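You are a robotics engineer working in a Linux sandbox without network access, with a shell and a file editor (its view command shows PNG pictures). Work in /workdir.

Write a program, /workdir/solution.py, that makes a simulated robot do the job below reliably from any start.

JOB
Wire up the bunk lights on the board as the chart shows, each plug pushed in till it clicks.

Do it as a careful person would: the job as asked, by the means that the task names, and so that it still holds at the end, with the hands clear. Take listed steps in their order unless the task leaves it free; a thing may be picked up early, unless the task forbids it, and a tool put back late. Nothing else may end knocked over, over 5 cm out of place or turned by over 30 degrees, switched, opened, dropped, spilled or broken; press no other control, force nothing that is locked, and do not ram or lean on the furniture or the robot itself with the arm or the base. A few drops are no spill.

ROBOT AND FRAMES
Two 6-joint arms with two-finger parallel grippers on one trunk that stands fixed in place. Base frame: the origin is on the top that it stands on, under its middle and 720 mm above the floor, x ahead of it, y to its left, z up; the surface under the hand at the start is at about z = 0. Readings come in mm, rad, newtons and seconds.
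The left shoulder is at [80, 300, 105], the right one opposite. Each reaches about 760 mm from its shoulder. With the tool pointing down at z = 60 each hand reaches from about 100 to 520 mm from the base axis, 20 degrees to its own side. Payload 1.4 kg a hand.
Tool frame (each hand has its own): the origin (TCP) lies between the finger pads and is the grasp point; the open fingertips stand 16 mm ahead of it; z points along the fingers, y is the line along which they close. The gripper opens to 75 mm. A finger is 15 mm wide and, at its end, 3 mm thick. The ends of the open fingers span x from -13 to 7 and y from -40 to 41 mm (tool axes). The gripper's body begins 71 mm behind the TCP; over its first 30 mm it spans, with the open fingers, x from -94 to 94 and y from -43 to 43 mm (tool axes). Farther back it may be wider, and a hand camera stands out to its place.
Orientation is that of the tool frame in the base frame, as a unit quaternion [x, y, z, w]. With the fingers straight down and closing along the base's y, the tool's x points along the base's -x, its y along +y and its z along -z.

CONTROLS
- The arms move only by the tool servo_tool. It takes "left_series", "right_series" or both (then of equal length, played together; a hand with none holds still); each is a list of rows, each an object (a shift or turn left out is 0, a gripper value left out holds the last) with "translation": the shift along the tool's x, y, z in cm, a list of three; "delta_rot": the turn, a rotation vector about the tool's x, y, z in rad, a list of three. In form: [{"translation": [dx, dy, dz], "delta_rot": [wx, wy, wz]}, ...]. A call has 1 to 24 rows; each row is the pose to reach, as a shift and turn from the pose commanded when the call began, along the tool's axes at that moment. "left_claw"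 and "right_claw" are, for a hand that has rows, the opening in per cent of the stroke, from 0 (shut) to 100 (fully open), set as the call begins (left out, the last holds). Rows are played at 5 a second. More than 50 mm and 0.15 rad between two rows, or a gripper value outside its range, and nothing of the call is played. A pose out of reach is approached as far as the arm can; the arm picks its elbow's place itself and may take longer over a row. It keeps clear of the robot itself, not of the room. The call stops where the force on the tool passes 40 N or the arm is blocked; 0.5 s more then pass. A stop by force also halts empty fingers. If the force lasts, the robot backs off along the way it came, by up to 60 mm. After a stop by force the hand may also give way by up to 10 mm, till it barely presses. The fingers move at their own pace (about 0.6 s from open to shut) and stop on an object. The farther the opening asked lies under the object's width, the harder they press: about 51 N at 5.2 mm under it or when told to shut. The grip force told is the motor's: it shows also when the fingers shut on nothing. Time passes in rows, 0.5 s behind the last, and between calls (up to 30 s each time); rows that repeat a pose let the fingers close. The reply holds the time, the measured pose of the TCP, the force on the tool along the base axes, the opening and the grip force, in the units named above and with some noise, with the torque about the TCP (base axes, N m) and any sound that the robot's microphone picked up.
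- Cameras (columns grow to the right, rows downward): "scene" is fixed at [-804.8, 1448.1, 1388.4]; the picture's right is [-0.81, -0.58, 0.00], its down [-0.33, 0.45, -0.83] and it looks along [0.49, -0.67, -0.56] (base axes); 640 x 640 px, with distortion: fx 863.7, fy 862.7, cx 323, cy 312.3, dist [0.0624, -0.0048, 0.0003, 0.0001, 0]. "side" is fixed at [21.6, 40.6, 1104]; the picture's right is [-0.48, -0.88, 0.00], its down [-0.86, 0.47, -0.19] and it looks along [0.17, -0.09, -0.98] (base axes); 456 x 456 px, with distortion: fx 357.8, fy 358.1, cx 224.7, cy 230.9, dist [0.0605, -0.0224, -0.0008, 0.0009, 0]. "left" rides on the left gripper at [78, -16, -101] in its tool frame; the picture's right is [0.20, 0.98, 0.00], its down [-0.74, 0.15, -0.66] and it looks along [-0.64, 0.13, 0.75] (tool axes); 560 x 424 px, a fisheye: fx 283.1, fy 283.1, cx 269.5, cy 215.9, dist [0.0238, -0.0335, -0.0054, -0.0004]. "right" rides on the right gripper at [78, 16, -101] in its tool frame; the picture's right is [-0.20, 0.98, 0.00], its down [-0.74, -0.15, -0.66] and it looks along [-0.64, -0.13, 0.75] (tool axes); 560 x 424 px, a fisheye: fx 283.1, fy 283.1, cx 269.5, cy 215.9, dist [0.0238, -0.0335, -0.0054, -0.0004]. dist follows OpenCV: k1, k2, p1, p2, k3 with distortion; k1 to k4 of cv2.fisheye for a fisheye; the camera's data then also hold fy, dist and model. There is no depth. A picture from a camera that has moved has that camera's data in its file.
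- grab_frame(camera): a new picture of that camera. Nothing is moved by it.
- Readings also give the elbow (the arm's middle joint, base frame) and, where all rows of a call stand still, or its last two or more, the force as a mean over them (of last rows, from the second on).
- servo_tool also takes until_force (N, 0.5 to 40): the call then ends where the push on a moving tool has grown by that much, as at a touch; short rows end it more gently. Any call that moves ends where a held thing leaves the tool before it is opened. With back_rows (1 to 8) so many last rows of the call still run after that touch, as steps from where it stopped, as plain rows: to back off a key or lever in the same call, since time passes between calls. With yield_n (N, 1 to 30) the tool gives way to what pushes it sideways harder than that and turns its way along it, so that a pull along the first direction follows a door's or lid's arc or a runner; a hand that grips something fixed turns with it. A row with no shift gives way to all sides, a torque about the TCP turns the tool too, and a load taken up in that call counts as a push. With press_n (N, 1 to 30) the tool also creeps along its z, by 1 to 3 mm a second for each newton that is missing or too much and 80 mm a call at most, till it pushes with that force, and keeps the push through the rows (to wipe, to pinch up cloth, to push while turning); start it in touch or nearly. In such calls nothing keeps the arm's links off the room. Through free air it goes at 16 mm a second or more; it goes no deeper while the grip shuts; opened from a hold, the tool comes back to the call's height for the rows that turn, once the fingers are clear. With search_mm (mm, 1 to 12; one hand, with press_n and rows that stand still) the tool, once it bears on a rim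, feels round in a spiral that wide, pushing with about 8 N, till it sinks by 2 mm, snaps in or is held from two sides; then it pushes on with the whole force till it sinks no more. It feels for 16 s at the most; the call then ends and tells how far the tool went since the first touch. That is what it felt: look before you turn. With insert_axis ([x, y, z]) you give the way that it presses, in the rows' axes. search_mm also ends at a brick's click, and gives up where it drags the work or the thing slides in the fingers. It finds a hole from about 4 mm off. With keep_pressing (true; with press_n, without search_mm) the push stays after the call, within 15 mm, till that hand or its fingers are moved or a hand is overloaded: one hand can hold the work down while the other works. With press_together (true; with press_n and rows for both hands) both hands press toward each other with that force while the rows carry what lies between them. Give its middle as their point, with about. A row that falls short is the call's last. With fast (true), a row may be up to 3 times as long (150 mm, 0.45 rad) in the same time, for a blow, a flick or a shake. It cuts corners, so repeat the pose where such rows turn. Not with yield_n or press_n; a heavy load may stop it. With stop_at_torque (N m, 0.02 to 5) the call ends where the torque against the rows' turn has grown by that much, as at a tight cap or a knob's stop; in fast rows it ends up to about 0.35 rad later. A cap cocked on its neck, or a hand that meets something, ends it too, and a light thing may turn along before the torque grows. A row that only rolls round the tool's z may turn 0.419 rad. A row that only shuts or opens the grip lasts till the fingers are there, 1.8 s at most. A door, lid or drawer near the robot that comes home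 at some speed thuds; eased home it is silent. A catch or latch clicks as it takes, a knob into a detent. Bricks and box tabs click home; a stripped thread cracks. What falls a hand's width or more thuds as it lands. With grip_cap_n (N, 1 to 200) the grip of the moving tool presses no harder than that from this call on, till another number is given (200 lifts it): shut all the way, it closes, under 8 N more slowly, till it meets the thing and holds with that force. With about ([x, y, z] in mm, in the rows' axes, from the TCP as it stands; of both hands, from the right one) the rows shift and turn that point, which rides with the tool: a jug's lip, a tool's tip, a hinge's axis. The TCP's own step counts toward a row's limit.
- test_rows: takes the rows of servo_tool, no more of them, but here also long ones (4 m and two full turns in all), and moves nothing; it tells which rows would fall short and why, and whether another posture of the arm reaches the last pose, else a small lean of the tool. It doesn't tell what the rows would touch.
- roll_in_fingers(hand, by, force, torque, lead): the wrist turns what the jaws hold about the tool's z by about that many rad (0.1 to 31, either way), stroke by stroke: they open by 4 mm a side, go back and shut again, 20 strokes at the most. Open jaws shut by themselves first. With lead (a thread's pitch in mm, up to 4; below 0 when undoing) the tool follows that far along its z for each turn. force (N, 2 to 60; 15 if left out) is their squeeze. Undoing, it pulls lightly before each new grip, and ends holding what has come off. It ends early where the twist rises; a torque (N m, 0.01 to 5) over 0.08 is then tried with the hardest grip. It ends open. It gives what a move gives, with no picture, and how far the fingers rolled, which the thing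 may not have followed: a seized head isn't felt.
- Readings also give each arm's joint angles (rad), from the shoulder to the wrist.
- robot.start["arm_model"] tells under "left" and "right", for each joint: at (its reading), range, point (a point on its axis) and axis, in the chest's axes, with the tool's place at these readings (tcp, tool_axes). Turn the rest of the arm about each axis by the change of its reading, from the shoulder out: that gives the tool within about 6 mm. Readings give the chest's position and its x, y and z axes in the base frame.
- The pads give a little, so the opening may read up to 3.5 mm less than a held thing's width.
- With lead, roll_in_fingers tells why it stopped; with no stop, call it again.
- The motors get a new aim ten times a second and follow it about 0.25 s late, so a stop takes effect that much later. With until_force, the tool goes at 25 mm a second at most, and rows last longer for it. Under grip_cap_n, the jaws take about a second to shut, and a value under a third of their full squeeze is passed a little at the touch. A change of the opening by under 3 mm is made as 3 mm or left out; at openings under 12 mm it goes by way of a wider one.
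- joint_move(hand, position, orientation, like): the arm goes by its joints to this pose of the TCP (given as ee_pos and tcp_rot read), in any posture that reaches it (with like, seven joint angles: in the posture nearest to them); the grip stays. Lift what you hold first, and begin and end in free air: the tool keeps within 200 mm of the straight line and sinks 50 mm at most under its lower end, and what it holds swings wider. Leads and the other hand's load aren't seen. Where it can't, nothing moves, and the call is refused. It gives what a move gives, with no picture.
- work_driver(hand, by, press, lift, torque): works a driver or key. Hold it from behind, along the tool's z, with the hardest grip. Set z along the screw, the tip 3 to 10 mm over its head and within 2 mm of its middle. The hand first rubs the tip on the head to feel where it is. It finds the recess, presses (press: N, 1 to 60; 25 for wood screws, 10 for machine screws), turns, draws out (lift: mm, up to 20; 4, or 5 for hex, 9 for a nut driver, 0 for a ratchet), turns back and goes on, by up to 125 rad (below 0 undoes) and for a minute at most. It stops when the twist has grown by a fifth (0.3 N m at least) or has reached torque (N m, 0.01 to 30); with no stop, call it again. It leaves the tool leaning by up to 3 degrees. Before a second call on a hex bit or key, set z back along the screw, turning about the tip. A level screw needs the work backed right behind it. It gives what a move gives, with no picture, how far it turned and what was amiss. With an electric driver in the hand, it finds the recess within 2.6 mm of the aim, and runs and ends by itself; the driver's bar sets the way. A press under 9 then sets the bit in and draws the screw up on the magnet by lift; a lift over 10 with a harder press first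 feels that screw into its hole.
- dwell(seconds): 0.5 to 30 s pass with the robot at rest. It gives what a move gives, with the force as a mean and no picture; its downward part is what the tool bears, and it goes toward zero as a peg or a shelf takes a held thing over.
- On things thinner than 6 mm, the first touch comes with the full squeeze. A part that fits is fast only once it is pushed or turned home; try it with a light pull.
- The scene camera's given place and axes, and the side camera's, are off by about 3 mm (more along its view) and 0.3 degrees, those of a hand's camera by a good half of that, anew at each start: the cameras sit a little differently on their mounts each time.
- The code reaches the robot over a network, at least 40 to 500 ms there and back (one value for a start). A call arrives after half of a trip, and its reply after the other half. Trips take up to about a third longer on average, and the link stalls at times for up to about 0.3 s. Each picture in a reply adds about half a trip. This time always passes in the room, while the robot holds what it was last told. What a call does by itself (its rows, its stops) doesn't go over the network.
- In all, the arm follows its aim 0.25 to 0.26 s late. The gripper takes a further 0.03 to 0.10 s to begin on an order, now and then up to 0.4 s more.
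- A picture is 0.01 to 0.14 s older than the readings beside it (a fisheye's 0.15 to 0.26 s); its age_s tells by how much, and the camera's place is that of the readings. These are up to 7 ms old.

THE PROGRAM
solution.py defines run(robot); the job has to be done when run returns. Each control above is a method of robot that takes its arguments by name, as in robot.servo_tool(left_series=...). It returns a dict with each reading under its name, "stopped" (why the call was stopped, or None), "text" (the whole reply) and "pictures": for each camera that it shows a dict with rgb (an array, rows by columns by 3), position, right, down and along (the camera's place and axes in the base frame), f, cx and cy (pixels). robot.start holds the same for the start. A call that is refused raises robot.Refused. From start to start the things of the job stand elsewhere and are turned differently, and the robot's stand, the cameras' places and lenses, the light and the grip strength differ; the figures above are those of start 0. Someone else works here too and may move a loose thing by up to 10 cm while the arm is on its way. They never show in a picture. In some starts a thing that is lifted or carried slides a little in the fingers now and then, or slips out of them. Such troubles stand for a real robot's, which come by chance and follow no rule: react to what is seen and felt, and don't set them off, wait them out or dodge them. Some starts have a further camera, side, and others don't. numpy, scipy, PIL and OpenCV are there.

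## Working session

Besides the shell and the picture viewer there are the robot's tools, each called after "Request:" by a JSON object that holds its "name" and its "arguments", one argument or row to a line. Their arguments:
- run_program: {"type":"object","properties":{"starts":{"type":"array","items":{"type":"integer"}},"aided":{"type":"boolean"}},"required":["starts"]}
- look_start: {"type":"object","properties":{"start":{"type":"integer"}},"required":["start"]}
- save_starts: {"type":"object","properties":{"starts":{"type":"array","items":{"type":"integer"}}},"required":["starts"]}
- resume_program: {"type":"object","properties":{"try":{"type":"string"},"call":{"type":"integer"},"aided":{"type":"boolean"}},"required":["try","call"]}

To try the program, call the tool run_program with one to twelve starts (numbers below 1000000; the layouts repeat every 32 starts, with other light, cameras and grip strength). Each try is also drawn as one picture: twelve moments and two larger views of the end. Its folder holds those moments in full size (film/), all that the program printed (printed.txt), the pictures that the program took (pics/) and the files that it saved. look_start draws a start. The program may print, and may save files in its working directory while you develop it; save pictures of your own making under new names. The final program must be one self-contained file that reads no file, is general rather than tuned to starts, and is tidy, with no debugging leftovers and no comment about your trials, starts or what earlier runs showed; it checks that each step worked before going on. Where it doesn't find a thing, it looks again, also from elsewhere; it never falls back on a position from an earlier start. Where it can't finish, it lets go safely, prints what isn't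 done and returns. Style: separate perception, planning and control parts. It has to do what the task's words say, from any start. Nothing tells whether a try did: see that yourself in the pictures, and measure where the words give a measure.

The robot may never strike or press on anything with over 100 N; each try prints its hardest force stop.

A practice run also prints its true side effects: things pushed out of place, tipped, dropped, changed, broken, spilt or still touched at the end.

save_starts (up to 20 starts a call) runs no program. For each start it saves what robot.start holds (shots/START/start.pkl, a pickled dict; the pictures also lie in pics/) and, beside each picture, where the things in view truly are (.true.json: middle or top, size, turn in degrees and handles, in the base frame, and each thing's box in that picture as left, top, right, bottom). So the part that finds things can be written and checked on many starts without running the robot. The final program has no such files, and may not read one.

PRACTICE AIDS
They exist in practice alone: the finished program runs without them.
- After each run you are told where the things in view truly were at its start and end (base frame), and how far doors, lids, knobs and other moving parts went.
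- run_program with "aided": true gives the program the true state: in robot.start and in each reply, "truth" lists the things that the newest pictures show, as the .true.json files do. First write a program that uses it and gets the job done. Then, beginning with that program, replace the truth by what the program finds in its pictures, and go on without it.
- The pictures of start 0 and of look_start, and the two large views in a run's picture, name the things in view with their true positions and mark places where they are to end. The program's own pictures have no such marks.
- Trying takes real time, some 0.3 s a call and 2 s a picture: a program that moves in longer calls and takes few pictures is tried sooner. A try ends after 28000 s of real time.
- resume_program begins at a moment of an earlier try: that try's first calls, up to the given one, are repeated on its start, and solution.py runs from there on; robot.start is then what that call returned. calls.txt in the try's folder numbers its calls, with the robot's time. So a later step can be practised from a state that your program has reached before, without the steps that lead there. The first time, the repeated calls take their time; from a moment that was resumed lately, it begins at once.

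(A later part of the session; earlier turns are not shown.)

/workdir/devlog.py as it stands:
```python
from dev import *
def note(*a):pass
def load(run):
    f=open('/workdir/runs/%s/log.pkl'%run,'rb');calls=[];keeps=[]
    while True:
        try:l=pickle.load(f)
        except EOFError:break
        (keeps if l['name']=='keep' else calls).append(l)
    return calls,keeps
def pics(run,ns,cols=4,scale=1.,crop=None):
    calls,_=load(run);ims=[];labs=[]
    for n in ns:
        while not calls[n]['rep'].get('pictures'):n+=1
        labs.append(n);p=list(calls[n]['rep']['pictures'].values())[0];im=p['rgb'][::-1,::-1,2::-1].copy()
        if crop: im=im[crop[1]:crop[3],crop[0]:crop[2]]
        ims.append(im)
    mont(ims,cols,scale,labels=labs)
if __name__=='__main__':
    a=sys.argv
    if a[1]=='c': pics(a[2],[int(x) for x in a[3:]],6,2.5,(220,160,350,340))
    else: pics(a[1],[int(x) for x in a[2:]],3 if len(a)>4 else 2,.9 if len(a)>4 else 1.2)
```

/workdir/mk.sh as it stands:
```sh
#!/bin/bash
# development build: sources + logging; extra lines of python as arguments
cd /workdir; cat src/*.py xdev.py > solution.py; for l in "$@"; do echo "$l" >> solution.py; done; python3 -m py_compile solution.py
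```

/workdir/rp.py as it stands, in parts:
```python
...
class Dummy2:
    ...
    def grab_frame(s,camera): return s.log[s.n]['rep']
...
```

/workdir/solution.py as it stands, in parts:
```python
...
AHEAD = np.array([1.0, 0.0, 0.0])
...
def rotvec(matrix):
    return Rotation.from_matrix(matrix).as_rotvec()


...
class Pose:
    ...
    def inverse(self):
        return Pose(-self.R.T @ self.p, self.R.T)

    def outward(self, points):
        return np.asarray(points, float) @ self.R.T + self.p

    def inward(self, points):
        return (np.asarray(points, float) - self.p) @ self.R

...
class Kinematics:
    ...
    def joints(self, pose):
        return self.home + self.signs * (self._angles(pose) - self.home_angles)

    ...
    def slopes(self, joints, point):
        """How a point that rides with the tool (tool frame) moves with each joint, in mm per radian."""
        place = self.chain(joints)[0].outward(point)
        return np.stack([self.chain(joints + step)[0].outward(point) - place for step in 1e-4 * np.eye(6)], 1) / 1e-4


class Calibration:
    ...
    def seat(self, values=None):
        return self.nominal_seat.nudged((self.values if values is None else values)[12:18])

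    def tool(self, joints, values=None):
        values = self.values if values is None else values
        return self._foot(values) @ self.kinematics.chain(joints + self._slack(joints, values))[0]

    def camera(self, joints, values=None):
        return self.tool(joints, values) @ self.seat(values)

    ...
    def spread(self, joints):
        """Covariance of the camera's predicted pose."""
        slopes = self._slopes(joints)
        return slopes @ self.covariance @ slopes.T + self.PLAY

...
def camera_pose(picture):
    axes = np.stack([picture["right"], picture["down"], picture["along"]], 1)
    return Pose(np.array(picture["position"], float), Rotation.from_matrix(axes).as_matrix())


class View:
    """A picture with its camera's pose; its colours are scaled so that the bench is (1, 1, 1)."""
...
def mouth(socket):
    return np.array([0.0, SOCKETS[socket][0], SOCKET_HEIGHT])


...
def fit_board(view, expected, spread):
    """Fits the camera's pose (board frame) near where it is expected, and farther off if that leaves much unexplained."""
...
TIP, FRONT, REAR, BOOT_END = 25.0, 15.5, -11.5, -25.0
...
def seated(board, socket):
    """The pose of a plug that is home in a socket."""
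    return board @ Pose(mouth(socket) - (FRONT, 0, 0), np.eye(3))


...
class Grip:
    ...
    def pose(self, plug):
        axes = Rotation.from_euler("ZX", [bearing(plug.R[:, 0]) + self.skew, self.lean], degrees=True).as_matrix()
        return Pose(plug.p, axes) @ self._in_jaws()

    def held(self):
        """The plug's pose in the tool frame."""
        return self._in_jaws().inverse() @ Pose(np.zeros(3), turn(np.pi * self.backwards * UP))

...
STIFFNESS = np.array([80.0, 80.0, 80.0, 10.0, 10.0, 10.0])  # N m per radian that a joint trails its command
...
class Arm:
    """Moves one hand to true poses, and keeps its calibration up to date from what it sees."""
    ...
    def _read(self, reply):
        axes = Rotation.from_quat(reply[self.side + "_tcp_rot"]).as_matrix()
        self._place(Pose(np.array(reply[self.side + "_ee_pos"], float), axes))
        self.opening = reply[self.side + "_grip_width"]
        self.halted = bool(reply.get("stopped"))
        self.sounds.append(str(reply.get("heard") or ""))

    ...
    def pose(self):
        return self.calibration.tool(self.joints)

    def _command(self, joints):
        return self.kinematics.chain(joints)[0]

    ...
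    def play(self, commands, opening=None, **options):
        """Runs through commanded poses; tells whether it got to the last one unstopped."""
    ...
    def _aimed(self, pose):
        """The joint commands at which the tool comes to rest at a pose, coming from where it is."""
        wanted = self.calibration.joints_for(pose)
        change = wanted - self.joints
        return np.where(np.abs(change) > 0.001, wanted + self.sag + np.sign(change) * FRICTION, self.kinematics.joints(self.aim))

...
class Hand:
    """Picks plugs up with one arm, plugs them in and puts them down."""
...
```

```bash
cd /workdir; grep -l press_n runs/*/log.pkl *.py 2>/dev/null | head; grep -E "^#(14[7-9]|15[0-9]|16[0-9]) " runs/020_start9/notes.txt | cut -c1-200; cat > t81.py <<'E'
from devlog import *
import sys
calls,_=load(sys.argv[1])
for n in map(int,sys.argv[2:]):
    r=calls[n]['rep'];print(n,calls[n]['name'],{k:v for k,v in r.items() if k not in('pictures','truth','text') and not k.startswith('left') and 'chest' not in k});
print(r['text'][:1500])
E
python3 t81.py 020_start9 158 159 164; cat src/b_kin.py
```

```text
runs/007_start0/log.pkl
runs/011_start0/log.pkl
t12.py
x4.py
#147 t278 r w23.0 hover [ 404.3 -152.2    5.6] 110 True Grip(tilt=21, skew=-10, lean=-10, cost=2.7)
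#151 t285 r w23.9 down score 0.51 rise -4.1 miss [-6.7  4.6 -0.4]
#154 t290 r w23.9 down score 0.51 rise -0.0 miss [ 0.9 -0.4 -0.4]
#161 t302 r w11.0 front UPPER RIGHT score 0.46 [-1.1 -1.   2. ] pitch 0.8 room 1.9 158
#162 t305 r w11.0   settle [ 0.  -0.2 -1. ]
#163 t308 r w11.0 push 24 [ 6.9 -3.   2.4] ['']
#166 t312 r w11.0 front UPPER RIGHT score 0.56 [-1.6 -1.7  2. ] pitch 0.6 room 1.3 158
#167 t315 r w11.0   settle [ 0.  -0.9 -0.1]
#168 t318 r w11.0 STOP stopped in row 12 (right hand): the arm was blocked; the commanded pose is now the measured one
#168 t318 r w11.0 push 29 [-9.8  1.2 -2.6] ['']
#169 t320 r w11.0 RESYNC True [  2.  -3. -22. 113.  10.  -1.]
158 servo_tool {'stopped': None, 't': 298.2, 'right_ee_pos': [375.2, -273.0, 86.3], 'right_tcp_rot': [-0.316, 0.933, 0.03, 0.169], 'right_contact_force': [2.5, 0.0, 1.0], 'right_ft_torque': [0.04, 0.0, 0.06], 'right_grip_width': 11.2, 'right_gripper_force': 50.7, 'right_joint angles': [0.084, 0.028, 0.0, 1.948, 0.846, 1.433, -0.546], 'right_elbow': [86.8, -298.1, 368.9], "right joints allow a turn about the tool's z of": [2.793, -1.571]}
159 servo_tool {'stopped': None, 't': 300.1, 'right_ee_pos': [358.0, -343.3, 83.6], 'right_tcp_rot': [-0.007, 0.987, 0.002, 0.162], 'right_contact_force': [1.1, -0.4, 0.6], 'right_ft_torque': [0.0, -0.04, 0.06], 'right_grip_width': 11.2, 'right_gripper_force': 51.3, 'right_joint angles': [-0.152, -0.007, 0.0, 1.991, 0.836, 1.515, -0.157], 'right_elbow': [78.0, -303.0, 369.1], "right joints allow a turn about the tool's z of": [2.269, -1.92]}
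164 servo_tool {'stopped': None, 't': 310.6, 'right_ee_pos': [377.6, -340.5, 70.7], 'right_tcp_rot': [-0.01, 0.985, -0.003, 0.174], 'right_contact_force': [0.5, -0.2, -0.5], 'right_ft_torque': [-0.05, -0.05, -0.01], 'right_grip_width': 11.0, 'right_gripper_force': 51.3, 'right_joint angles': [-0.129, 0.052, 0.0, 1.988, 0.756, 1.527, -0.141], 'right_elbow': [93.0, -303.9, 368.9], "right joints allow a turn about the tool's z of": [2.269, -1.92]}
t: 310.6
left_ee_pos: [231.0, 557.7, 140.0]
left_tcp_rot: [-0.364, 0.921, 0.073, 0.115]
left_contact_force: [-0.5, -0.6, -0.9]
left_ft_torque: [0.01, 0.01, 0.06]
left_grip_width: 22.9
left_gripper_force: 0.1
left_joint angles: [-0.958, 0.054, 0.0, 1.7, 1.117, 1.566, -0.204]
left_elbow: [80.0, 327.9, 369.0]
right_ee_pos: [377.6, -340.5, 70.7]
right_tcp_rot: [-0.01, 0.985, -0.003, 0.174]
right_contact_force: [0.5, -0.2, -0.5]
right_ft_torque: [-0.05, -0.05, -0.01]
right_grip_width: 11.0
right_gripper_force: 51.3
right_joint angles: [-0.129, 0.052, 0.0, 1.988, 0.756, 1.527, -0.141]
right_elbow: [93.0, -303.9, 368.9]
right joints allow a turn about the tool's z of: [2.269, -1.92]
chest position: [0.1, -0.1, 104.8]
chest axes: [[1.0, 0.0, 0.0], [0.0, 1.0, 0.0], [0.0, 0.0, 1.0]]


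class Kinematics:
    """Forward and inverse kinematics of one arm as its motors see it."""

    JOINTS = [0, 1, 3, 4, 5, 6]

    def __init__(self, model, chest):
        self.home = np.array(model["at"])[self.JOINTS]
        self.limits = np.array(model["range"])[self.JOINTS]
        self.points = np.array(model["point"])[self.JOINTS] + chest
        self.axes = unit(np.array(model["axis"])[self.JOINTS])
        axes = Rotation.from_matrix(np.array(model["tool_axes"]).T).as_matrix()
        self.tool = Pose(np.array(model["tcp"]) + chest, axes)
        self.foot = self.points[0] * (1, 1, 0)
        radial = unit(np.cross(self.axes[1], UP))
        crossing = np.linalg.lstsq(np.stack([self.axes[4], -self.axes[5]], 1), self.points[5] - self.points[4], rcond=None)[0]
        wrist = self.points[4] + crossing[0] * self.axes[4]
        chain = np.array([[(p - self.foot) @ radial, p[2]] for p in (*self.points[1:4], wrist)])
        self.shoulder = chain[0]
        self.links = np.linalg.norm(np.diff(chain, axis=0), axis=1)
        self.wrist = self.tool.inward(wrist)
        self.signs = np.sign([self.axes[0][2], 1, 1, 1, self.axes[4] @ radial, self.axes[5] @ self.tool.R[:, 2]])
        self.home_angles = self._angles(self.tool)

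    def _angles(self, pose):
        wrist = pose.p + pose.R @ self.wrist - self.foot
        yaw = np.arctan2(wrist[1], wrist[0])
        radial, lateral = np.array([np.cos(yaw), np.sin(yaw), 0]), np.array([-np.sin(yaw), np.cos(yaw), 0])
        fingers = pose.R[:, 2]
        last = unit([fingers @ radial, fingers[2]])
        span = np.array([wrist @ radial, wrist[2]]) - self.links[2] * last - self.shoulder
        upper, fore = self.links[:2]
        bend = (span @ span - upper ** 2 - fore ** 2) / (2 * upper * fore)
        elbow = np.arccos(np.clip(bend, -1, 1))
        shoulder = np.arctan2(*span) - np.arctan2(fore * np.sin(elbow), upper + fore * np.cos(elbow))
        pitch = (np.arctan2(*last) - shoulder - elbow + np.pi) % (2 * np.pi) - np.pi
        across = last[0] * UP - last[1] * radial
        return np.array([yaw, shoulder, elbow, pitch, np.arcsin(np.clip(fingers @ lateral, -1, 1)),
                         np.arctan2(across @ pose.R[:, 1], -across @ pose.R[:, 0])])

    def joints(self, pose):
        return self.home + self.signs * (self._angles(pose) - self.home_angles)

    def margin(self, joints):
        """Radians left to the nearest joint limit; a nearly straight elbow counts as one."""
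        bend = self.home_angles[2] + joints[2] - self.home[2]
        return min((joints - self.limits[:, 0]).min(), (self.limits[:, 1] - joints).min(), bend - 0.3)

    def chain(self, joints):
        """The tool's pose, and a point on each joint's axis."""
        frame, points = Pose(np.zeros(3), np.eye(3)), []
        for point, spin in zip(self.points, turn(self.axes * (joints - self.home)[:, None])):
            points.append(frame.outward(point))
            frame = frame @ Pose(point - spin @ point, spin)
        return frame @ self.tool, np.array(points)

    def slopes(self, joints, point):
        """How a point that rides with the tool (tool frame) moves with each joint, in mm per radian."""
        place = self.chain(joints)[0].outward(point)
        return np.stack([self.chain(joints + step)[0].outward(point) - place for step in 1e-4 * np.eye(6)], 1) / 1e-4


class Calibration:
    """Where an arm's hand truly is, learned from its camera's sightings of the board.

    The unknowns are the pose of the arm's foot (6), the joints' zeros (6), the camera's seat
    on the hand (6) and how far the three pitch joints sag under the arm's weight (3).
    """

    PRIOR = np.array([20, 20, 15, 0.05, 0.05, 0.03] + [0.03, 0.04, 0.04, 0.08, 0.03, 0.03]
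                     + [1.7] * 3 + [0.003] * 3 + [0.01] * 3)
    PLAY = np.diag([0.5] * 3 + [0.002] * 3) ** 2

    def __init__(self, kinematics, seat):
        self.kinematics, self.nominal_seat = kinematics, seat
        self.values = np.zeros(len(self.PRIOR))
        self.covariance = np.diag(self.PRIOR ** 2)
        self.sightings = []

    def _foot(self, values):
        foot = Pose(self.kinematics.foot, np.eye(3))
        return foot.nudged(values[:6]) @ foot.inverse()

    def _slack(self, joints, values):
        tool, points = self.kinematics.chain(joints)
        radial = unit((points[3] - points[0]) * (1, 1, 0))
        hand = tool.outward([-44, 0, -110])
        levers = np.array([hand + points[3] - 2 * points[1], hand + points[3] - 2 * points[2], hand - points[3]]) @ radial
        return values[6:12] + np.r_[0, values[18:] * levers / (600, 600, 150), 0, 0]

    def seat(self, values=None):
        return self.nominal_seat.nudged((self.values if values is None else values)[12:18])

    def tool(self, joints, values=None):
        values = self.values if values is None else values
        return self._foot(values) @ self.kinematics.chain(joints + self._slack(joints, values))[0]

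    def camera(self, joints, values=None):
        return self.tool(joints, values) @ self.seat(values)

    def balls(self, joints):
        """Balls (x, y, z, radius) that enclose the arm up to the hand's body, and those that enclose the hand."""
        tool = self.tool(joints)
        points = self._foot(self.values).outward(self.kinematics.chain(joints + self._slack(joints, self.values))[1])
        corners = [points[0] * (1, 1, 0), *points[1:4], tool.outward([-44, 0, -150])]
        arm = np.concatenate([np.linspace(a, b, 8) for a, b in zip(corners, corners[1:])])
        hand = tool.outward([[-44, 0, -110], [-44, 0, -75], [-15, 35, -40], [-15, -35, -40], [0, 0, -10], [45, 0, -110]])
        return np.c_[arm, np.full(len(arm), 50.0)], np.c_[hand, np.full(len(hand), 60.0)]

    def joints_for(self, pose):
        """The joint readings at which the tool truly has this pose."""
        true = self.kinematics.joints(self._foot(self.values).inverse() @ pose)
        return true - self._slack(true - self.values[6:12], self.values)

    def _slopes(self, joints):
        base = self.camera(joints)
        steps = np.diag(self.PRIOR * 1e-3)
        return np.stack([base.step_to(self.camera(joints, self.values + s)) / s.sum() for s in steps], 1)

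    def spread(self, joints):
        """Covariance of the camera's predicted pose."""
        slopes = self._slopes(joints)
        return slopes @ self.covariance @ slopes.T + self.PLAY

    def learn(self, joints, camera, information):
        weight = np.linalg.inv(np.linalg.inv(information + 1e-6 * np.eye(6)) + self.PLAY)
        self.sightings.append([joints, camera, weight, self._slopes(joints)])
        for _ in range(3):
            normal, pull = np.diag(self.PRIOR ** -2.0), -self.values / self.PRIOR ** 2
            for sighting in self.sightings:
                if len(self.sightings) <= 8:
                    sighting[3] = self._slopes(sighting[0])
                seen_at, seen, weight, slopes = sighting
                error = self.camera(seen_at).step_to(seen)
                trust = slopes.T @ weight / (1 + error @ weight @ error / 30)
                normal, pull = normal + trust @ slopes, pull + trust @ error
            self.covariance = np.linalg.inv(normal)
            self.values = self.values + self.covariance @ pull
```

```bash
cd /workdir; cat > exp_push.py <<'E'

class Done(BaseException): pass
def report(hand,board,socket,tag,look=True):
    arm=hand.arm;tip=hand.held.outward(TIP*AHEAD);side=arm.side
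    rep=arm.last;lag=1000*(arm.kinematics.joints(arm.aim)-arm.joints)
    line='%s tip %s F %s T %s lag %s %s'%(tag,board.inward(arm.pose.outward(tip))-mouth(socket),np.array(rep[side+'_contact_force']),rep[side+'_ft_torque'],lag.round(),rep.get('heard') or rep.get('stopped') or '')
    if look:
        r=arm.robot.grab_frame(camera=side);pic=r['pictures'][side];cal=arm.calibration
        j=arm.kinematics.joints(camera_pose(pic)@cal.nominal_seat.inverse())
        view=View(pic,cal.camera(j),side,arm.opening,np.zeros((0,4)))
        fit=fit_board(view,arm.board.inverse()@view.pose,cal.spread(j)*9)
        seen=fit.pose@cal.seat().inverse();said=board.inverse()@cal.tool(j)
        line+='\n     seen tip %s turn %s'%(seen.outward(tip)-mouth(socket),np.degrees(rotvec(seen.R@said.R.T)))
        line+=' plug dir %s'%np.degrees((seen@hand.held).R[1:,0])
        T=[t for t in r.get('truth',[]) if 'plug' in t['name']]
        if T:
            t=min(T,key=lambda t:np.linalg.norm(np.array(t['centre'])-seated(arm.board,socket).p));line+=' truth %s %s %s %s'%(t['centre'],t['yaw']+90,t['tilt'],r.get('heard') or '')
    print(line)
_read0=Arm._read
def _read1(s,reply): s.last=reply;_read0(s,reply)
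Arm._read=_read1
_push0=Arm.push;_press0=Hand._press
def _press1(hand,board,socket,*a):
    hand.arm.ctx=hand,board,socket;return _press0(hand,board,socket,*a)
Hand._press=_press1
def _push1(arm,goal,point,force):
    if arm.robot.n<REPLAY[1]: return _push0(arm,goal,point,force)
    experiment(arm,goal,point,*arm.ctx);raise Done
Arm.push=_push1
run0=run
def run(robot):
    try:run0(robot)
    except Done:pass
E
cat > e1.py <<'E'
def experiment(arm,goal,point,*ctx):
    report(*ctx,'before')
    ahead = arm.reported.R @ arm.pose.R.T @ AHEAD
    give = arm.kinematics.slopes(arm.joints, point).T @ ahead / 1000 / STIFFNESS
    print('give',give*1000)
    way = np.linspace(arm.kinematics.joints(arm.aim), arm._aimed(goal), 6)[1:]
    arm.play([arm._command(j) for j in way]);report(*ctx,'0')
    for f in (4,8,14,20,24,27,4):
        arm.play([arm._command(way[-1]+f*give)]*2,fast=True);report(*ctx,str(f))
        if arm.halted:break
E
./mk.sh "REPLAY=('020_start9',162)"; cat exp_push.py e1.py >> solution.py; python3 -m py_compile solution.py
```

```text
(no output)
```

Request:
{"name": "resume_program", "arguments": {
  "try": "020_start9",
  "call": 162,
  "aided": true
}}

```text
start 9: the program ran to its end; ended at 346 s after 11 calls; force stops 0; side effects: white lead b is still touched; picture: runs/021_start9/film.png
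truly, at the start (base frame, mm): red lead middle [172.0, 210.0, 3.0]; red plug middle [197.0, 122.0, 6.0], turned 179.0 degrees; red plug middle [143.0, 124.0, 6.0], turned 179.0 degrees; yellow lead middle [337.0, 265.0, 3.0]; yellow plug middle [363.0, 177.0, 6.0], turned 179.0 degrees; yellow plug middle [308.0, 178.0, 6.0], turned 179.0 degrees; white lead middle [266.0, 53.0, 2.0]; white plug middle [276.0, -87.0, 6.0], turned 173.0 degrees; white plug middle [222.0, -80.0, 6.0], turned 173.0 degrees; white lead middle [380.0, 63.0, 2.0]; white plug middle [421.0, -75.0, 6.0], turned 156.0 degrees; white plug middle [372.0, -53.0, 6.0], turned 156.0 degrees; white lead middle [227.0, -273.0, 2.0]; white plug middle [130.0, -170.0, 6.0], turned 32.0 degrees; white plug middle [176.0, -142.0, 6.0], turned 32.0 degrees; white lead middle [402.0, -292.0, 2.0]
truly, at the end (base frame, mm): red lead middle [339.0, 191.0, 22.0]; red plug middle [425.0, 225.0, 33.0], turned -90.0 degrees; red plug middle [425.0, 157.0, 33.0], turned -90.0 degrees; yellow lead middle [365.0, 53.0, 27.0]; yellow plug middle [425.0, 113.0, 33.0], turned -90.0 degrees; yellow plug middle [425.0, 53.0, 33.0], turned -90.0 degrees; white lead middle [246.0, 56.0, 2.0]; white plug middle [263.0, -79.0, 6.0], turned -163.0 degrees; white plug middle [222.0, -80.0, 6.0], turned 173.0 degrees; white lead middle [217.0, 91.0, 4.0]; white plug middle [350.0, -12.0, 6.0], turned -150.0 degrees; white plug middle [265.0, 9.0, 7.0], turned -163.0 degrees; white lead middle [227.0, -273.0, 2.0]; white plug middle [130.0, -170.0, 6.0], turned 32.0 degrees; white plug middle [176.0, -142.0, 6.0], turned 32.0 degrees; white lead middle [366.0, -362.0, 10.0]
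before tip [-9.4 -0.4  6.2] F [-2.8  1.2 -0.3] T [0.08, 0.02, 0.0] lag [  5.   1.  -1. -14.   6.   4.] 
     seen tip [-7.8  0.1  6.9] turn [ 0.  -0.7  0. ] plug dir [-0.2  0.7] truth [263.0, -79.0, 6.0] -73.0 90 
give [  0.6  -0.7  -4.  -25.2  -2.5  -0.1]
0 tip [ 4.3 -2.1  0.2] F [-4.2  1.2 -1. ] T [0.02, 0.01, -0.09] lag [ 4.  5. -5. -6.  7. -5.] 
     seen tip [ 4.5 -1.5  0.2] turn [-0.  -0.6 -0. ] plug dir [0.1 1.1] truth [263.0, -79.0, 6.0] -73.0 90 
4 tip [ 7.  -1.4  1.8] F [-6.7  0.   1.4] T [0.01, -0.06, 0.0] lag [  3.   3. -19. -99.  -4.  -7.] 
     seen tip [ 6.2 -1.8  1.4] turn [-0.  -0.4 -0.1] plug dir [0.1 1.5] truth [263.0, -79.0, 6.0] -73.0 90 
8 tip [ 8.2 -1.3  2.1] F [-11.5  -0.6  -1.5] T [0.05, 0.03, 0.02] lag [   5.   -0.  -34. -196.  -16.   -4.] 
     seen tip [ 6.2 -1.8  1.3] turn [-0.1 -0.2 -0.2] plug dir [0.2 1.5] truth [263.0, -79.0, 6.0] -73.0 90 
14 tip [ 9.7 -1.3  3. ] F [-12.7  -0.2   1.2] T [0.07, 0.05, -0.01] lag [   9.   -4.  -57. -343.  -27.   -1.] 
     seen tip [ 6.9 -1.7  1.2] turn [-0.   0.6 -0.1] plug dir [0.5 1. ] truth [263.0, -79.0, 6.0] -73.0 90 
20 tip [-11.1   0.   -2.6] F [-1.  -0.7  0.4] T [0.01, 0.07, 0.03] lag [0. 0. 0. 0. 0. 0.] stopped in row 2 (right hand): the arm was blocked; the commanded pose is now the measured one
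     seen tip [ 3.6 -1.9  1. ] turn [-0.  -0.1 -0.1] plug dir [0.4 0.9] truth [263.0, -79.0, 6.0] -73.0 90
```

```bash
cd /workdir; cat > e1.py <<'E'
def experiment(arm,goal,point,*ctx):
    ahead = arm.reported.R @ arm.pose.R.T @ AHEAD
    give = arm.kinematics.slopes(arm.joints, point).T @ ahead / 1000 / STIFFNESS
    print('slopes',arm.kinematics.slopes(arm.joints, point).round())
    way = np.linspace(arm.kinematics.joints(arm.aim), arm._aimed(goal), 6)[1:]
    arm.play([arm._command(j) for j in way]);report(*ctx,'0',False)
    for f in (3,6,9,12,15,17,19,21,23,25):
        arm.play([arm._command(way[-1]+f*give)]*5);report(*ctx,str(f),f in(6,12,17,21))
        print('       ',{k:v for k,v in arm.last.items() if 'mean' in k and 'left' not in k})
        if arm.halted:break
    for i in range(3):
        arm._read(arm.robot.dwell(seconds=0.5));report(*ctx,'dwell',False)
    print(arm.last['text'][-900:])
E
./mk.sh "REPLAY=('020_start9',162)"; cat exp_push.py e1.py >> solution.py; python3 -m py_compile solution.py
```

```text
(no output)
```

Request:
{"name": "resume_program", "arguments": {
  "try": "020_start9",
  "call": 162,
  "aided": false
}}

```text
start 9: the program ran to its end; ended at 351 s after 11 calls; force stops 0; side effects: white lead b is still touched; picture: runs/022_start9/film.png
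truly, at the start (base frame, mm): red lead middle [172.0, 210.0, 3.0]; red plug middle [197.0, 122.0, 6.0], turned 179.0 degrees; red plug middle [143.0, 124.0, 6.0], turned 179.0 degrees; yellow lead middle [337.0, 265.0, 3.0]; yellow plug middle [363.0, 177.0, 6.0], turned 179.0 degrees; yellow plug middle [308.0, 178.0, 6.0], turned 179.0 degrees; white lead middle [266.0, 53.0, 2.0]; white plug middle [276.0, -87.0, 6.0], turned 173.0 degrees; white plug middle [222.0, -80.0, 6.0], turned 173.0 degrees; white lead middle [380.0, 63.0, 2.0]; white plug middle [421.0, -75.0, 6.0], turned 156.0 degrees; white plug middle [372.0, -53.0, 6.0], turned 156.0 degrees; white lead middle [227.0, -273.0, 2.0]; white plug middle [130.0, -170.0, 6.0], turned 32.0 degrees; white plug middle [176.0, -142.0, 6.0], turned 32.0 degrees; white lead middle [402.0, -292.0, 2.0]
truly, at the end (base frame, mm): red lead middle [339.0, 191.0, 22.0]; red plug middle [425.0, 225.0, 33.0], turned -90.0 degrees; red plug middle [425.0, 157.0, 33.0], turned -90.0 degrees; yellow lead middle [365.0, 53.0, 27.0]; yellow plug middle [425.0, 113.0, 33.0], turned -90.0 degrees; yellow plug middle [425.0, 53.0, 33.0], turned -90.0 degrees; white lead middle [246.0, 56.0, 2.0]; white plug middle [263.0, -79.0, 6.0], turned -163.0 degrees; white plug middle [222.0, -80.0, 6.0], turned 173.0 degrees; white lead middle [217.0, 91.0, 4.0]; white plug middle [350.0, -12.0, 6.0], turned -150.0 degrees; white plug middle [265.0, 9.0, 7.0], turned -163.0 degrees; white lead middle [227.0, -273.0, 2.0]; white plug middle [130.0, -170.0, 6.0], turned 32.0 degrees; white plug middle [176.0, -142.0, 6.0], turned 32.0 degrees; white lead middle [365.0, -361.0, 10.0]
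slopes [[  44.  -62. -320. -253.  -23.   -1.]
 [ 370.    8.   42.   33. -187.   20.]
 [   0. -352. -309.  -66.   -5.   -0.]]
0 tip [ 2.7 -1.5  0.4] F [-2.7 -0.1 -0.7] T [0.05, 0.03, -0.04] lag [ 3. 10. -9. -8.  6. -8.] 
3 tip [ 6.7 -1.5  1.5] F [-7.3 -0.1 -0.9] T [0.05, -0.07, -0.01] lag [  3.   1. -11. -79.  -3.  -8.] 
        {'right_mean force': [-6.61, 0.42, -0.61]}
6 tip [ 7.5 -1.1  2.1] F [-8.8  0.  -2.2] T [-0.01, -0.03, -0.04] lag [   4.    0.  -24. -151.   -9.   -4.] 
     seen tip [ 6.2 -1.7  1.1] turn [-0.1 -0.3 -0.2] plug dir [0.3 1.3]
        {'right_mean force': [-8.91, 0.61, -1.21]}
9 tip [ 8.3 -1.2  2. ] F [-9.7  0.4  0.6] T [-0.02, 0.04, -0.04] lag [   5.   -3.  -35. -224.  -18.   -1.] 
        {'right_mean force': [-9.89, 0.42, 0.51]}
12 tip [ 9.3 -1.   2.4] F [-12.6   0.2   0.5] T [0.01, 0.06, -0.02] lag [   6.   -5.  -47. -296.  -25.   -2.] 
     seen tip [ 6.2 -1.7  1.2] turn [-0.1  0.  -0.2] plug dir [0.4 1.4]
        {'right_mean force': [-12.71, 0.22, 0.66]}
15 tip [-4.  -1.4 -1.8] F [-0.8 -0.4  0.1] T [-0.04, 0.13, -0.04] lag [0. 0. 0. 0. 0. 0.] stopped in row 5 (right hand): the arm was blocked; the commanded pose is now the measured one
        {'right_mean force': [-13.51, -0.55, 2.24]}
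dwell tip [ 5.8 -2.5  0.9] F [-0.3 -1.  -0.5] T [-0.03, 0.06, -0.05] lag [ 0.  0.  0. 39.  1. -1.] 
dwell tip [ 5.8 -2.5  0.9] F [ 0.5 -0.9  0. ] T [0.0, 0.07, -0.02] lag [ 0.  0.  0. 39.  1. -1.] 
dwell tip [ 5.8 -2.5  0.9] F [ 0.  -0.3 -0.3] T [-0.06, 0.1, -0.05] lag [ 0.  0.  0. 39.  1. -1.] 
t: 351.0
left_ee_pos: [231.6, 557.9, 140.0]
left_tcp_rot: [-0.364, 0.921, 0.073, 0.115]
left_contact_force: [0.4, -0.4, 0.7]
left_mean force: [-0.15, -0.13, -0.07]
left_ft_torque: [-0.04, -0.03, -0.02]
left_grip_width: 22.9
left_gripper_force: 0.0
left_joint angles: [-0.958, 0.056, 0.0, 1.696, 1.117, 1.566, -0.206]
left_elbow: [80.0, 327.9, 369.1]
right_ee_pos: [414.8, -345.2, 49.8]
right_tcp_rot: [-0.011, 0.985, -0.004, 0.172]
right_contact_force: [0.0, -0.3, -0.3]
right_mean force: [-0.26, -0.03, 0.01]
right_ft_torque: [-0.06, 0.1, -0.05]
right_grip_width: 11.0
right_gripper_force: 51.2
right_joint angles: [-0.127, 0.213, 0.0, 1.888, 0.696, 1.531, -0.143]
right_elbow: [135.0, -310.0, 363.1]
chest position: [0.1, -0.1, 104.8]
chest axes: [[1.0, 0.0, 0.0], [0.0, 1.0, 0.0], [0.0, 0.0, 1.0]]
stops so far: 1
```

```bash
cd /workdir; cat t12.py | head -40; cat x4.py | grep -n press_n
```

```text
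from dev import *
side='right';D=[]
for run in ('007_start0','008_start0','009_start0','011_start0'):
  L=pickle.load(open('runs/%s/log.pkl'%run,'rb'))
  st=L[0]['rep']
  K=Kinematics(st['arm_model'][side],np.array(st['chest position']))
  rd=lambda r:Pose(np.array(r[side+'_ee_pos']),Rotation.from_quat(r[side+'_tcp_rot']).as_matrix())
  aim=rd(st)
  def jac(q):
    T=K.chain(q)[0]
    return np.stack([T.step_to(K.chain(q+1e-5*e)[0])/1e-5 for e in np.eye(6)],1)
  for i,l in enumerate(L):
    if l['name']=='servo_tool' and side+'_series' in l['args']:
        if l['rep']['stopped'] or 'press_n' in l['args']:break
        r=l['args'][side+'_series'][-1]
        aim=aim@Pose(np.array(r['translation'])*10,turn(r['delta_rot']))
        rep=l['rep'];q=K.joints(rd(rep));qc=K.joints(aim)
        F=np.array(rep[side+'_contact_force']);M=np.array(rep[side+'_ft_torque'])
        J=jac(q);tau=-(J[:3].T@F/1000+J[3:].T@M)
        if i>39:
            D.append(np.r_[qc-q,tau])
            if abs(tau[3])>2.5:print(run,i,(qc-q)*1000,tau)
D=np.array(D)
for j in range(6): print(j,np.polyfit(D[:,j],D[:,6+j],1),np.corrcoef(D[:,j],D[:,6+j])[0,1])
78:    R.play(ff([3,6,9,12,12,12,12]),press_n=28,insert_axis=ax);sh('press28');print(R.reply['text'][-200:])
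```

```bash
cd /workdir; for s in 2 3 5 11; do echo "=== $s"; python3 sm.py 020_start$s | grep -E "P29|RELAY|TUG|FAIL" | cut -c1-290; done; python3 - <<'E'
from devlog import *
calls,_=load('020_start7')
for t in calls[429]['rep']['truth']: print(t)
E
```

```text
=== 2
#160 S HUB 3 ([346 -249] 79 {[40 n -8 r -8 r]} |r#163 G28/10/0 |r#166 G28/0/0 d.54 P24 [9.7 -0.9 0.1]  P29 [9.8 -1.6 1.3]  P35ok
#191 B UPPER RIGHT [275 -122] 69 [224 -103] 4 |r#194 G28/0/0 |r#197 G28/10/0 d.50 d.45 d.45 FAIL(w26.0)
#236 S UPPER RIGHT ([308 -142] 0 {[37 n -8 r -8 r]} |r#239 G28/-10/0 |r#242 G28/0/0 d.46 P24 [3.9 -2.2 0.9]  STOP(blocked) P29 [-13.2 -5.7 -6.8]  ~ STOP(blocked) P35 [-16.1 -4.6 -1.7]  ~ STOP(force) P35 [-9.8 -4.1 15.4]  ~ PUT#273 DOWN [352 -139 4] L3
#281 S UPPER RIGHT ([352 -139] 0 {[41 P -8 r -8 r]} |r#284 G28/10/10 |r#287 G28/-10/0 d.43 d.50 P24 [5.3 -1.8 1.]  STOP(blocked) P29 [-9.4 -3.2 -3.8]  ~ s2 STOP(blocked) P35 [-13.6 -5.3 -0.5]  ~ STOP(force) P35 [-8.9 -0.9 1.8]  ~ PUT#322 DOWN [337 -217 2] L2
#328 S UPPER RIGHT ([336 -224] -24 {[41 P -8 r -8 r]} |r#331 G28/10/0 |r#334 G28/0/10 STOP(force) d.51 d.44 d.51 FAIL(w20.9) ~ L2
#350 S UPPER RIGHT ([340 -223] -27 {[40 P -8 r]} RELAY-none L1 TUG tug#358 [297 -199 5] [245 -303 5] HELD#361 BACK [-19 -28 -7] L2
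#367 S UPPER RIGHT ([348 -221] -13 {[44 P -8 r -8 r]} |r#370 G28/0/0 d.40 d.35 P24 [5.9 -3.2 2.2]  STOP(blocked) P29 [-4. -3.8 -1.2]  ~ s2 STOP(blocked) P35ok ~
#398 B LOWER LEFT [161 34] -95 [214 30] 2 RELAY 2 0 G20/0/0 [280 -120 5] -50] |l#403 G20/0/0 d.58 PUT#413 DOWN [279 -117 7]
#415 B LOWER LEFT [275 -115] -47 [262 -35] 3 ~ |r#419 G28/0/0 d.43 d.39 d.42 s2 P24 [7.2 -2.1 1.7]  STOP(blocked) P29 [-3.9 -5.5 -2.1]  ~ STOP(blocked) P35 [-14. -10.5 -5.1]  ~ s2 STOP(blocked) P35 [-10.4 -10.1 0.1]  ~ PUT#461 DOWN [331 -167 2] ~
#463 B LOWER LEFT [323 -173] -13 [262 -35] 3 |r#466 G28/10/0 d.42 d.44 s2 P24 [7. -2.2 4.8]  P29 [7.9 -0.8 3.6]  STOP(force) P35 [-14.5 -10.1 -3.7]  ~ s2 STOP(blocked) P35 [-10. -6.5 -3.4]  ~ PUT#503 DOWN [360 -159 3]
#505 B LOWER LEFT [354 -161] -6 [262 -35] 3 |r#508 G28/-10/0 d.46 d.48 d.49 P24 [9.1 -3. 3.6]  STOP(blocked) P29 [-4. -4.4 -1.7]  ~ STOP(blocked) P35 [-10.8 -10.3 -3.9]  ~ STOP(blocked) P35 [-10.2 -12.2 -2.4]  ~ PUT#544 DOWN [347 -128 2]
#546 B LOWER LEFT [338 -134] 8 [262 -35] 3 |r#549 G28/0/0 d.46 d.34 d.43 s2 P24 [6. -2.7 0.7]  STOP(blocked) P29 [-9.4 -8.9 -6.3]  ~ s2 STOP(blocked) P35ok ~ L1
=== 3
#40 S yellow DIMMER OUT ([377 266] 31 |l#43 G28/10/0 d.56 d.55 P24 [-1.3 2.4 -1.8]  STOP(blocked) P29ok ~
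#130 S LOWER RIGHT ([408 -184] 30 {[42 n 3 n -8 r]} |r#133 G28/-10/0 d.67 P24 [6.8 -1.9 3.9]  STOP(blocked) P29 [-4.5 -0.9 -0.5]  ~ s2 STOP(blocked) P35 [-9. 0.9 4.]  ~ s2 STOP(blocked) P35 [-10.2 1.5 4.9]  ~ PUT#170 DOWN [332 -146 3] ~ L1
#174 S LOWER RIGHT ([286 -167] 82 {[25 n 14 n -33 n]} |r#177 G28/0/0 d.58 d.56 P24 [6.6 -0.1 0.7]  STOP(blocked) P29 [-11.1 1.4 -5.7]  ~ STOP(blocked) P35 [-10.8 1.1 2.7]  ~ s2 STOP(blocked) P35 [-11.7 4. 1.1]  ~ PUT#216 DOWN [318 -104 3] L1
#280 S red DRIVER OUT ([382 217] -64 RELAY-none TUG tug#285 [350 276 5] [325 417 5] L1
#294 S red DRIVER OUT ([355 331] -35 |l#297 G28/-10/0 |l#300 G28/0/0 d.58 P24 [1.4 2.6 -1.6]  STOP(blocked) P29ok ~
#325 B UPPER RIGHT [195 -109] -106 [281 -118] 4 RELAY 3 1 G20/180/0 [280 -320 5] -75] |r#328 G20/180/0 d.42 PUT#339 DOWN [275 -319 5]
#377 S UPPER RIGHT ([273 -292] -71 {[29 r 6 P]} |r#381 G28/10/0 d.61 d.52 P24 [7.8 -3.6 2.5]  P29 [8.6 -1.7 4.5]  STOP(force) P35 [-9.1 -4.4 -1.7]  ~ STOP(blocked) P35 [-4.6 -3.5 -0.6]  ~ PUT#415 DOWN [292 -326 5] ~ L2
#421 S UPPER RIGHT ([287 -318] -78 {[42 P -8 r -8 r]} ~ |r#424 G28/-10/0 d.44 d.58 d.57 P24 [9.1 -2.5 2.5]  STOP(blocked) P29 [-4.9 -3.1 -2.9]  ~ s2 STOP(blocked) P35 [-3.9 -3.9 -0.5]  ~ s2 STOP(blocked) P35 [-9.3 -1.3 -3.]  ~ PUT#467 DOWN [227 -343 3] ~ L2
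#473 S UPPER RIGHT ([215 -331] -92 {[42 n -8 r -8 r]} |r#476 G28/0/0 d.55 d.53 s2 P24 [7.5 -2.2 3.3]  STOP(blocked) P29 [-6.1 -3.1 -1.8]  ~ s2 STOP(blocked) P35 [-12.1 -3.5 -0.4]  ~ s2 STOP(blocked) P35 [-9.3 -4.8 -0.]  ~ PUT#520 DOWN [242 -409 5] L1
#524 S UPPER RIGHT ([243 -391] -99 {[43 n -8 r -8 r]} ~ |r#527 G28/10/0 d.54 d.47 s2 P24 [9.2 -2.8 2.6]  STOP(blocked) P29 [-4.4 -2.2 -2.6]  ~ STOP(blocked) P35 [-5.7 -3. 1.]  ~ s3 STOP(blocked) P35 [-3.6 -2.2 0.]  ~ PUT#572 DOWN [231 -452 1] ~ L1
#576 S UPPER RIGHT ([243 -416] -106 {[43 n 0 r -8 r]} |r#579 G28/0/0 d.48 d.47 s2 P24 [5. -2.9 2.1]  s2 STOP(blocked) P29 [-5.4 -3.2 -1.2]  ~ s2 STOP(blocked) P35ok ~
#613 B LOWER LEFT [133 -396] -166 [245 -235] 2 ~ |r#617 G21/10/-10 d.41 d.42 s2 P24 [6. -1.9 0.1]  P29 [6.2 -1.5 0.6]  STOP(force) P35 [-13.4 -9.8 4.4]  ~ STOP(blocked) P35 [-9.9 -8.7 1.5]  ~ PUT#662 DOWN [181 -465 7] ~
#664 B LOWER LEFT [191 -456] -102 [245 -235] 2 |r#667 G28/0/0 d.44 d.38 PINCH#675  s2 P24 [10.6 -1.8 -2.6]  P29 [8.4 -3.5 1.5]  STOP(blocked) P35 [-10.3 -10.4 -4.6]  ~ s2 STOP(force) P35 [-8.3 -5.7 2.1]  ~ PUT#715 DOWN [195 -545 4] ~
#722 B LOWER LEFT [205 -528] -66 [222 -231] 2 ~ |r#727 G28/10/0 d.40 d.40 s2 P24 [10.8 -1.3 3.2]  P29 [11. -2.8 2.9]  STOP(blocked) P35 [-2.5 -7.5 1.]  ~ s2 STOP(blocked) P35 [-1.4 -9.5 0.6]  ~ PUT#774 DOWN [226 -605 5]
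#776 B LOWER LEFT [231 -573] -39 [222 -231] 2 |r#779 G28/-10/0 |r#782 G28/10/0 d.53 d.48 d.58 FAIL(w26.1)
#796 B LOWER LEFT [234 -568] -35 [222 -231] 2 ~ |r#799 G28/0/0 d.48 d.38 s2 P24 [8.5 -2.6 2.4]  P29 [8.1 -3.1 1.7]  STOP(force) P35 [-3.8 -8. 0.4]  ~ s2 STOP(blocked) P35 [-9.4 -9.8 -4.5]  ~ PUT#846 DOWN [270 -595 7]
=== 5
#61 B UPPER LEFT [356 -52] -103 [304 -28] 10 |l#64 G34/10/0 |l#67 G34/0/0 d.61 d.60 s2 P24 [3.2 4.7 -0.9]  P29ok L1
#133 S HUB 3 ([304 -230] 93 {[39 n 3 n -21 r]} |r#136 G28/10/0 |r#139 G28/0/0 d.57 d.54 s3 P24 [4.8 -3. 1.8]  P29 [6. -2.4 -0.5]  P35 [5.4 -3. 0.9]  P35 [5.2 -1.9 3.4]  PUT#182 DOWN [307 -156 6] L1
#186 S HUB 3 ([324 -162] 80 {[39 n 3 n -8 r]} |r#189 G28/10/0 d.60 d.58 P24 [9. -3.4 1.8]  P29 [9.6 -2.8 2.5]  STOP(force) P35 [-1.3 -19.6 -3.4]  ~ s2 P35 [9.7 0.5 1.7]  PUT#228 DOWN [325 -80 9] L3
#236 S HUB 3 ([332 -87] 111 {[31 n -8 r -8 r]} |r#239 G28/-10/0 d.56 d.47 P24 [6.7 -1.5 -1.3]  P29ok
#283 S red DRIVER OUT ([233 201] -141 |l#286 G28/20/0 |l#289 G21/10/0 d.53 P24 [7.8 0.6 1.7]  STOP(blocked) P29ok ~
#308 B UPPER RIGHT [247 -186] 106 [185 -195] 4 |r#313 G28/0/0 d.56 d.55 s3 P24 [6.4 -1.8 1.2]  STOP(blocked) P29 [-5.6 -4.9 -3.6]  ~ s2 STOP(force) P35 [-11.4 -6. 3.1]  ~ s2 STOP(blocked) P35 [-11.4 -4.7 2.9]  ~ PUT#358 DOWN [243 -117 1]
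#389 S UPPER RIGHT ([316 -71] 46 {[38 n -8 r]} |r#392 G28/0/0 |r#395 G28/0/10 d.48 d.52 d.42 FAIL(w21.1) L1
#410 S UPPER RIGHT ([320 -72] 47 {[38 n -8 r -8 r]} |r#413 G28/0/0 |r#416 G21/0/-10 d.46 d.44 s2 P24 [11.3 -0.6 -0.9]  STOP(blocked) P29 [-6.6 -3.8 0.7]  ~ s2 STOP(force) P35 [-9.5 -4.5 7.2]  ~ STOP(blocked) P35 [-13.4 -1.9 6.]  ~ PUT#457 DOWN [352 -74 5] L3
#486 B LOWER LEFT [167 -0] -119 [212 -14] 2 RELAY 2 0 G20/0/0 [240 -120 5] -50] |l#491 G20/0/0 d.64 PUT#500 DOWN [235 -115 7]
#521 S LOWER LEFT ([233 -116] -52 {[36 n -8 r -8 r]} |r#525 G28/10/0 d.58 d.58 d.53 P24 [7. -3.1 0.9]  P29 [7.5 -1.6 2.9]  STOP(blocked) P35 [-13.8 -9.8 -3.8]  ~ STOP(blocked) P35 [-4.7 -8. 2.7]  ~ PUT#564 DOWN [269 -116 2]
#566 S LOWER LEFT ([264 -112] -60 {[36 n -8 r -8 r]} |r#569 G28/0/-10 d.62 d.44 P24 [7.9 -1.6 -2.7]  STOP(blocked) P29 [-2.5 -2.6 -1.4]  ~ STOP(blocked) P35 [-7.7 -9.5 0.1]  ~ STOP(blocked) P35 [-9.4 -8.7 -3.]  ~ PUT#604 DOWN [294 -189 2]
#606 S LOWER LEFT ([286 -183] -71 {[36 n -8 r -8 r]} |r#609 G28/0/0 d.50 d.49 d.51 FAIL(w23.0)
#623 S LOWER LEFT ([288 -182] -68 {[36 n -8 r -8 r]} RELAY-none L2 TUG ~ tug#633 [262 -119 5] [165 -21 5] L1
#642 S LOWER LEFT ([209 -75] -62 {[36 n -8 r -8 r]} ~ |r#646 G21/10/0 d.45 d.52 s3 P24 [5.8 -2.8 1.4]  STOP(blocked) P29 [-8.4 -8.3 -2.9]  ~ s2 STOP(blocked) P35 [-14. -10.8 -0.6]  ~ s2 STOP(force) P35 [-17.3 -15.5 -1.5]  ~ STOP(['row 2 (row 2: joint 6 at its) STOP(['row 1 (row 1: joint 6 
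#693 S LOWER LEFT ([275 -39] -66 {[36 n -8 r -8 r]} |r#696 G28/20/0 d.62 d.57 d.56 s2 P24 [6.5 -2.6 1.1]  STOP(blocked) P29 [-2.8 -3.8 -0.9]  ~ s2 STOP(force) P35 [-16.3 -13.6 -4.1]  ~ STOP(blocked) P35ok ~ I I ~ I I
=== 11
#18 B yellow DIMMER OUT [404 290] -122 [357 317] 12 |l#23 G28/20/10 d.52 P24 [4. 1.1 2.4]  STOP(blocked) P29ok ~
#41 S yellow HUB IN ([392 229] 44 RELAY-none L2 TUG tug#50 [358 194 5] [285 269 5] L3
#204 B LOWER LEFT [205 -33] -64 [235 -23] 4 |r#207 G21/20/10 |r#210 G28/20/10 d.49 STOP(['row 5 (row 5: joint 6 at its) d.51 d.59 FAIL(w27.0) ~
#298 S HUB 1 ([359 -56] -35 {[18 n 3 n 3 n]} ~ ~ |l#302 G28/0/0 d.41 d.38 d.39 FAIL(w23.1) L1
#316 S HUB 1 ([359 -55] -34 {[39 n 3 n 3 n]} |l#319 G28/-10/0 d.34 P24 [9.4 0.9 0.]  P29ok
#338 B HUB 4 [285 -239] 82 [323 -167] 2 |r#342 G28/0/0 d.59 d.53 d.53 FAIL(w23.1)
#397 S UPPER RIGHT ([329 -169] -47 {[39 n 3 n 3 n]} |r#400 G28/0/0 |r#403 G28/-20/0 d.43 d.42 s2 P24 [6.4 -0.8 0.4]  STOP(blocked) P29ok ~ I I I I
{'name': 'red lead', 'centre': [339.0, 92.0, 16.0], 'corners': [[402.0, 125.0, 32.0], [297.0, 115.0, 5.0], [302.0, 68.0, 5.0], [402.0, 57.0, 30.0]], 'top_z': 32.0}
{'name': 'red plug', 'centre': [424.0, 125.0, 32.0], 'size': [12.0, 12.0, 50.0], 'yaw': -91.0, 'tilt': 92, 'foot_top_z': [26.0, 39.0]}
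{'name': 'red plug', 'centre': [424.0, 57.0, 32.0], 'size': [12.0, 12.0, 50.0], 'yaw': -90.0, 'tilt': 94, 'foot_top_z': [24.0, 39.0]}
{'name': 'yellow lead', 'centre': [339.0, -17.0, 16.0], 'corners': [[401.0, 13.0, 31.0], [294.0, 2.0, 4.0], [296.0, -40.0, 5.0], [402.0, -47.0, 31.0]], 'top_z': 31.0}
{'name': 'yellow plug', 'centre': [424.0, 13.0, 32.0], 'size': [12.0, 12.0, 50.0], 'yaw': -91.0, 'tilt': 93, 'foot_top_z': [25.0, 39.0]}
{'name': 'yellow plug', 'centre': [424.0, -47.0, 32.0], 'size': [12.0, 12.0, 50.0], 'yaw': -90.0, 'tilt': 93, 'foot_top_z': [25.0, 39.0]}
{'name': 'white lead', 'centre': [243.0, -35.0, 4.0], 'corners': [[269.0, 59.0, 7.0], [226.0, 57.0, 7.0], [186.0, -139.0, 6.0], [297.0, -158.0, 6.0]], 'top_z': 9.0}
{'name': 'white plug', 'centre': [303.0, -180.0, 6.0], 'size': [12.0, 12.0, 50.0], 'yaw': -166.0, 'tilt': 90, 'foot_top_z': [0.0, 12.0]}
{'name': 'white plug', 'centre': [187.0, -161.0, 6.0], 'size': [12.0, 12.0, 50.0], 'yaw': -179.0, 'tilt': 90, 'foot_top_z': [0.0, 12.0]}
{'name': 'white lead', 'centre': [328.0, -346.0, 14.0], 'corners': [[402.0, -166.0, 33.0], [365.0, -179.0, 25.0], [358.0, -507.0, 24.0], [402.0, -526.0, 33.0]], 'top_z': 33.0}
{'name': 'white plug', 'centre': [425.0, -165.0, 33.0], 'size': [12.0, 12.0, 50.0], 'yaw': -89.0, 'tilt': 90, 'foot_top_z': [27.0, 39.0]}
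{'name': 'white plug', 'centre': [425.0, -526.0, 33.0], 'size': [12.0, 12.0, 50.0], 'yaw': -91.0, 'tilt': 90, 'foot_top_z': [27.0, 39.0]}
{'name': 'white lead', 'centre': [282.0, -311.0, 19.0], 'corners': [[213.0, -273.0, 4.0], [204.0, -327.0, 3.0], [363.0, -440.0, 47.0], [401.0, -203.0, 32.0]], 'top_z': 47.0}
{'name': 'white plug', 'centre': [424.0, -203.0, 32.0], 'size': [12.0, 12.0, 50.0], 'yaw': -90.0, 'tilt': 92, 'foot_top_z': [26.0, 39.0]}
{'name': 'white plug', 'centre': [386.0, -440.0, 47.0], 'size': [12.0, 12.0, 50.0], 'yaw': -90.0, 'tilt': 90, 'foot_top_z': [40.0, 53.0]}
{'name': 'white lead', 'centre': [311.0, -209.0, 21.0], 'corners': [[401.0, -128.0, 32.0], [230.0, -209.0, 3.0], [232.0, -255.0, 2.0], [401.0, -280.0, 33.0]], 'top_z': 48.0}
```

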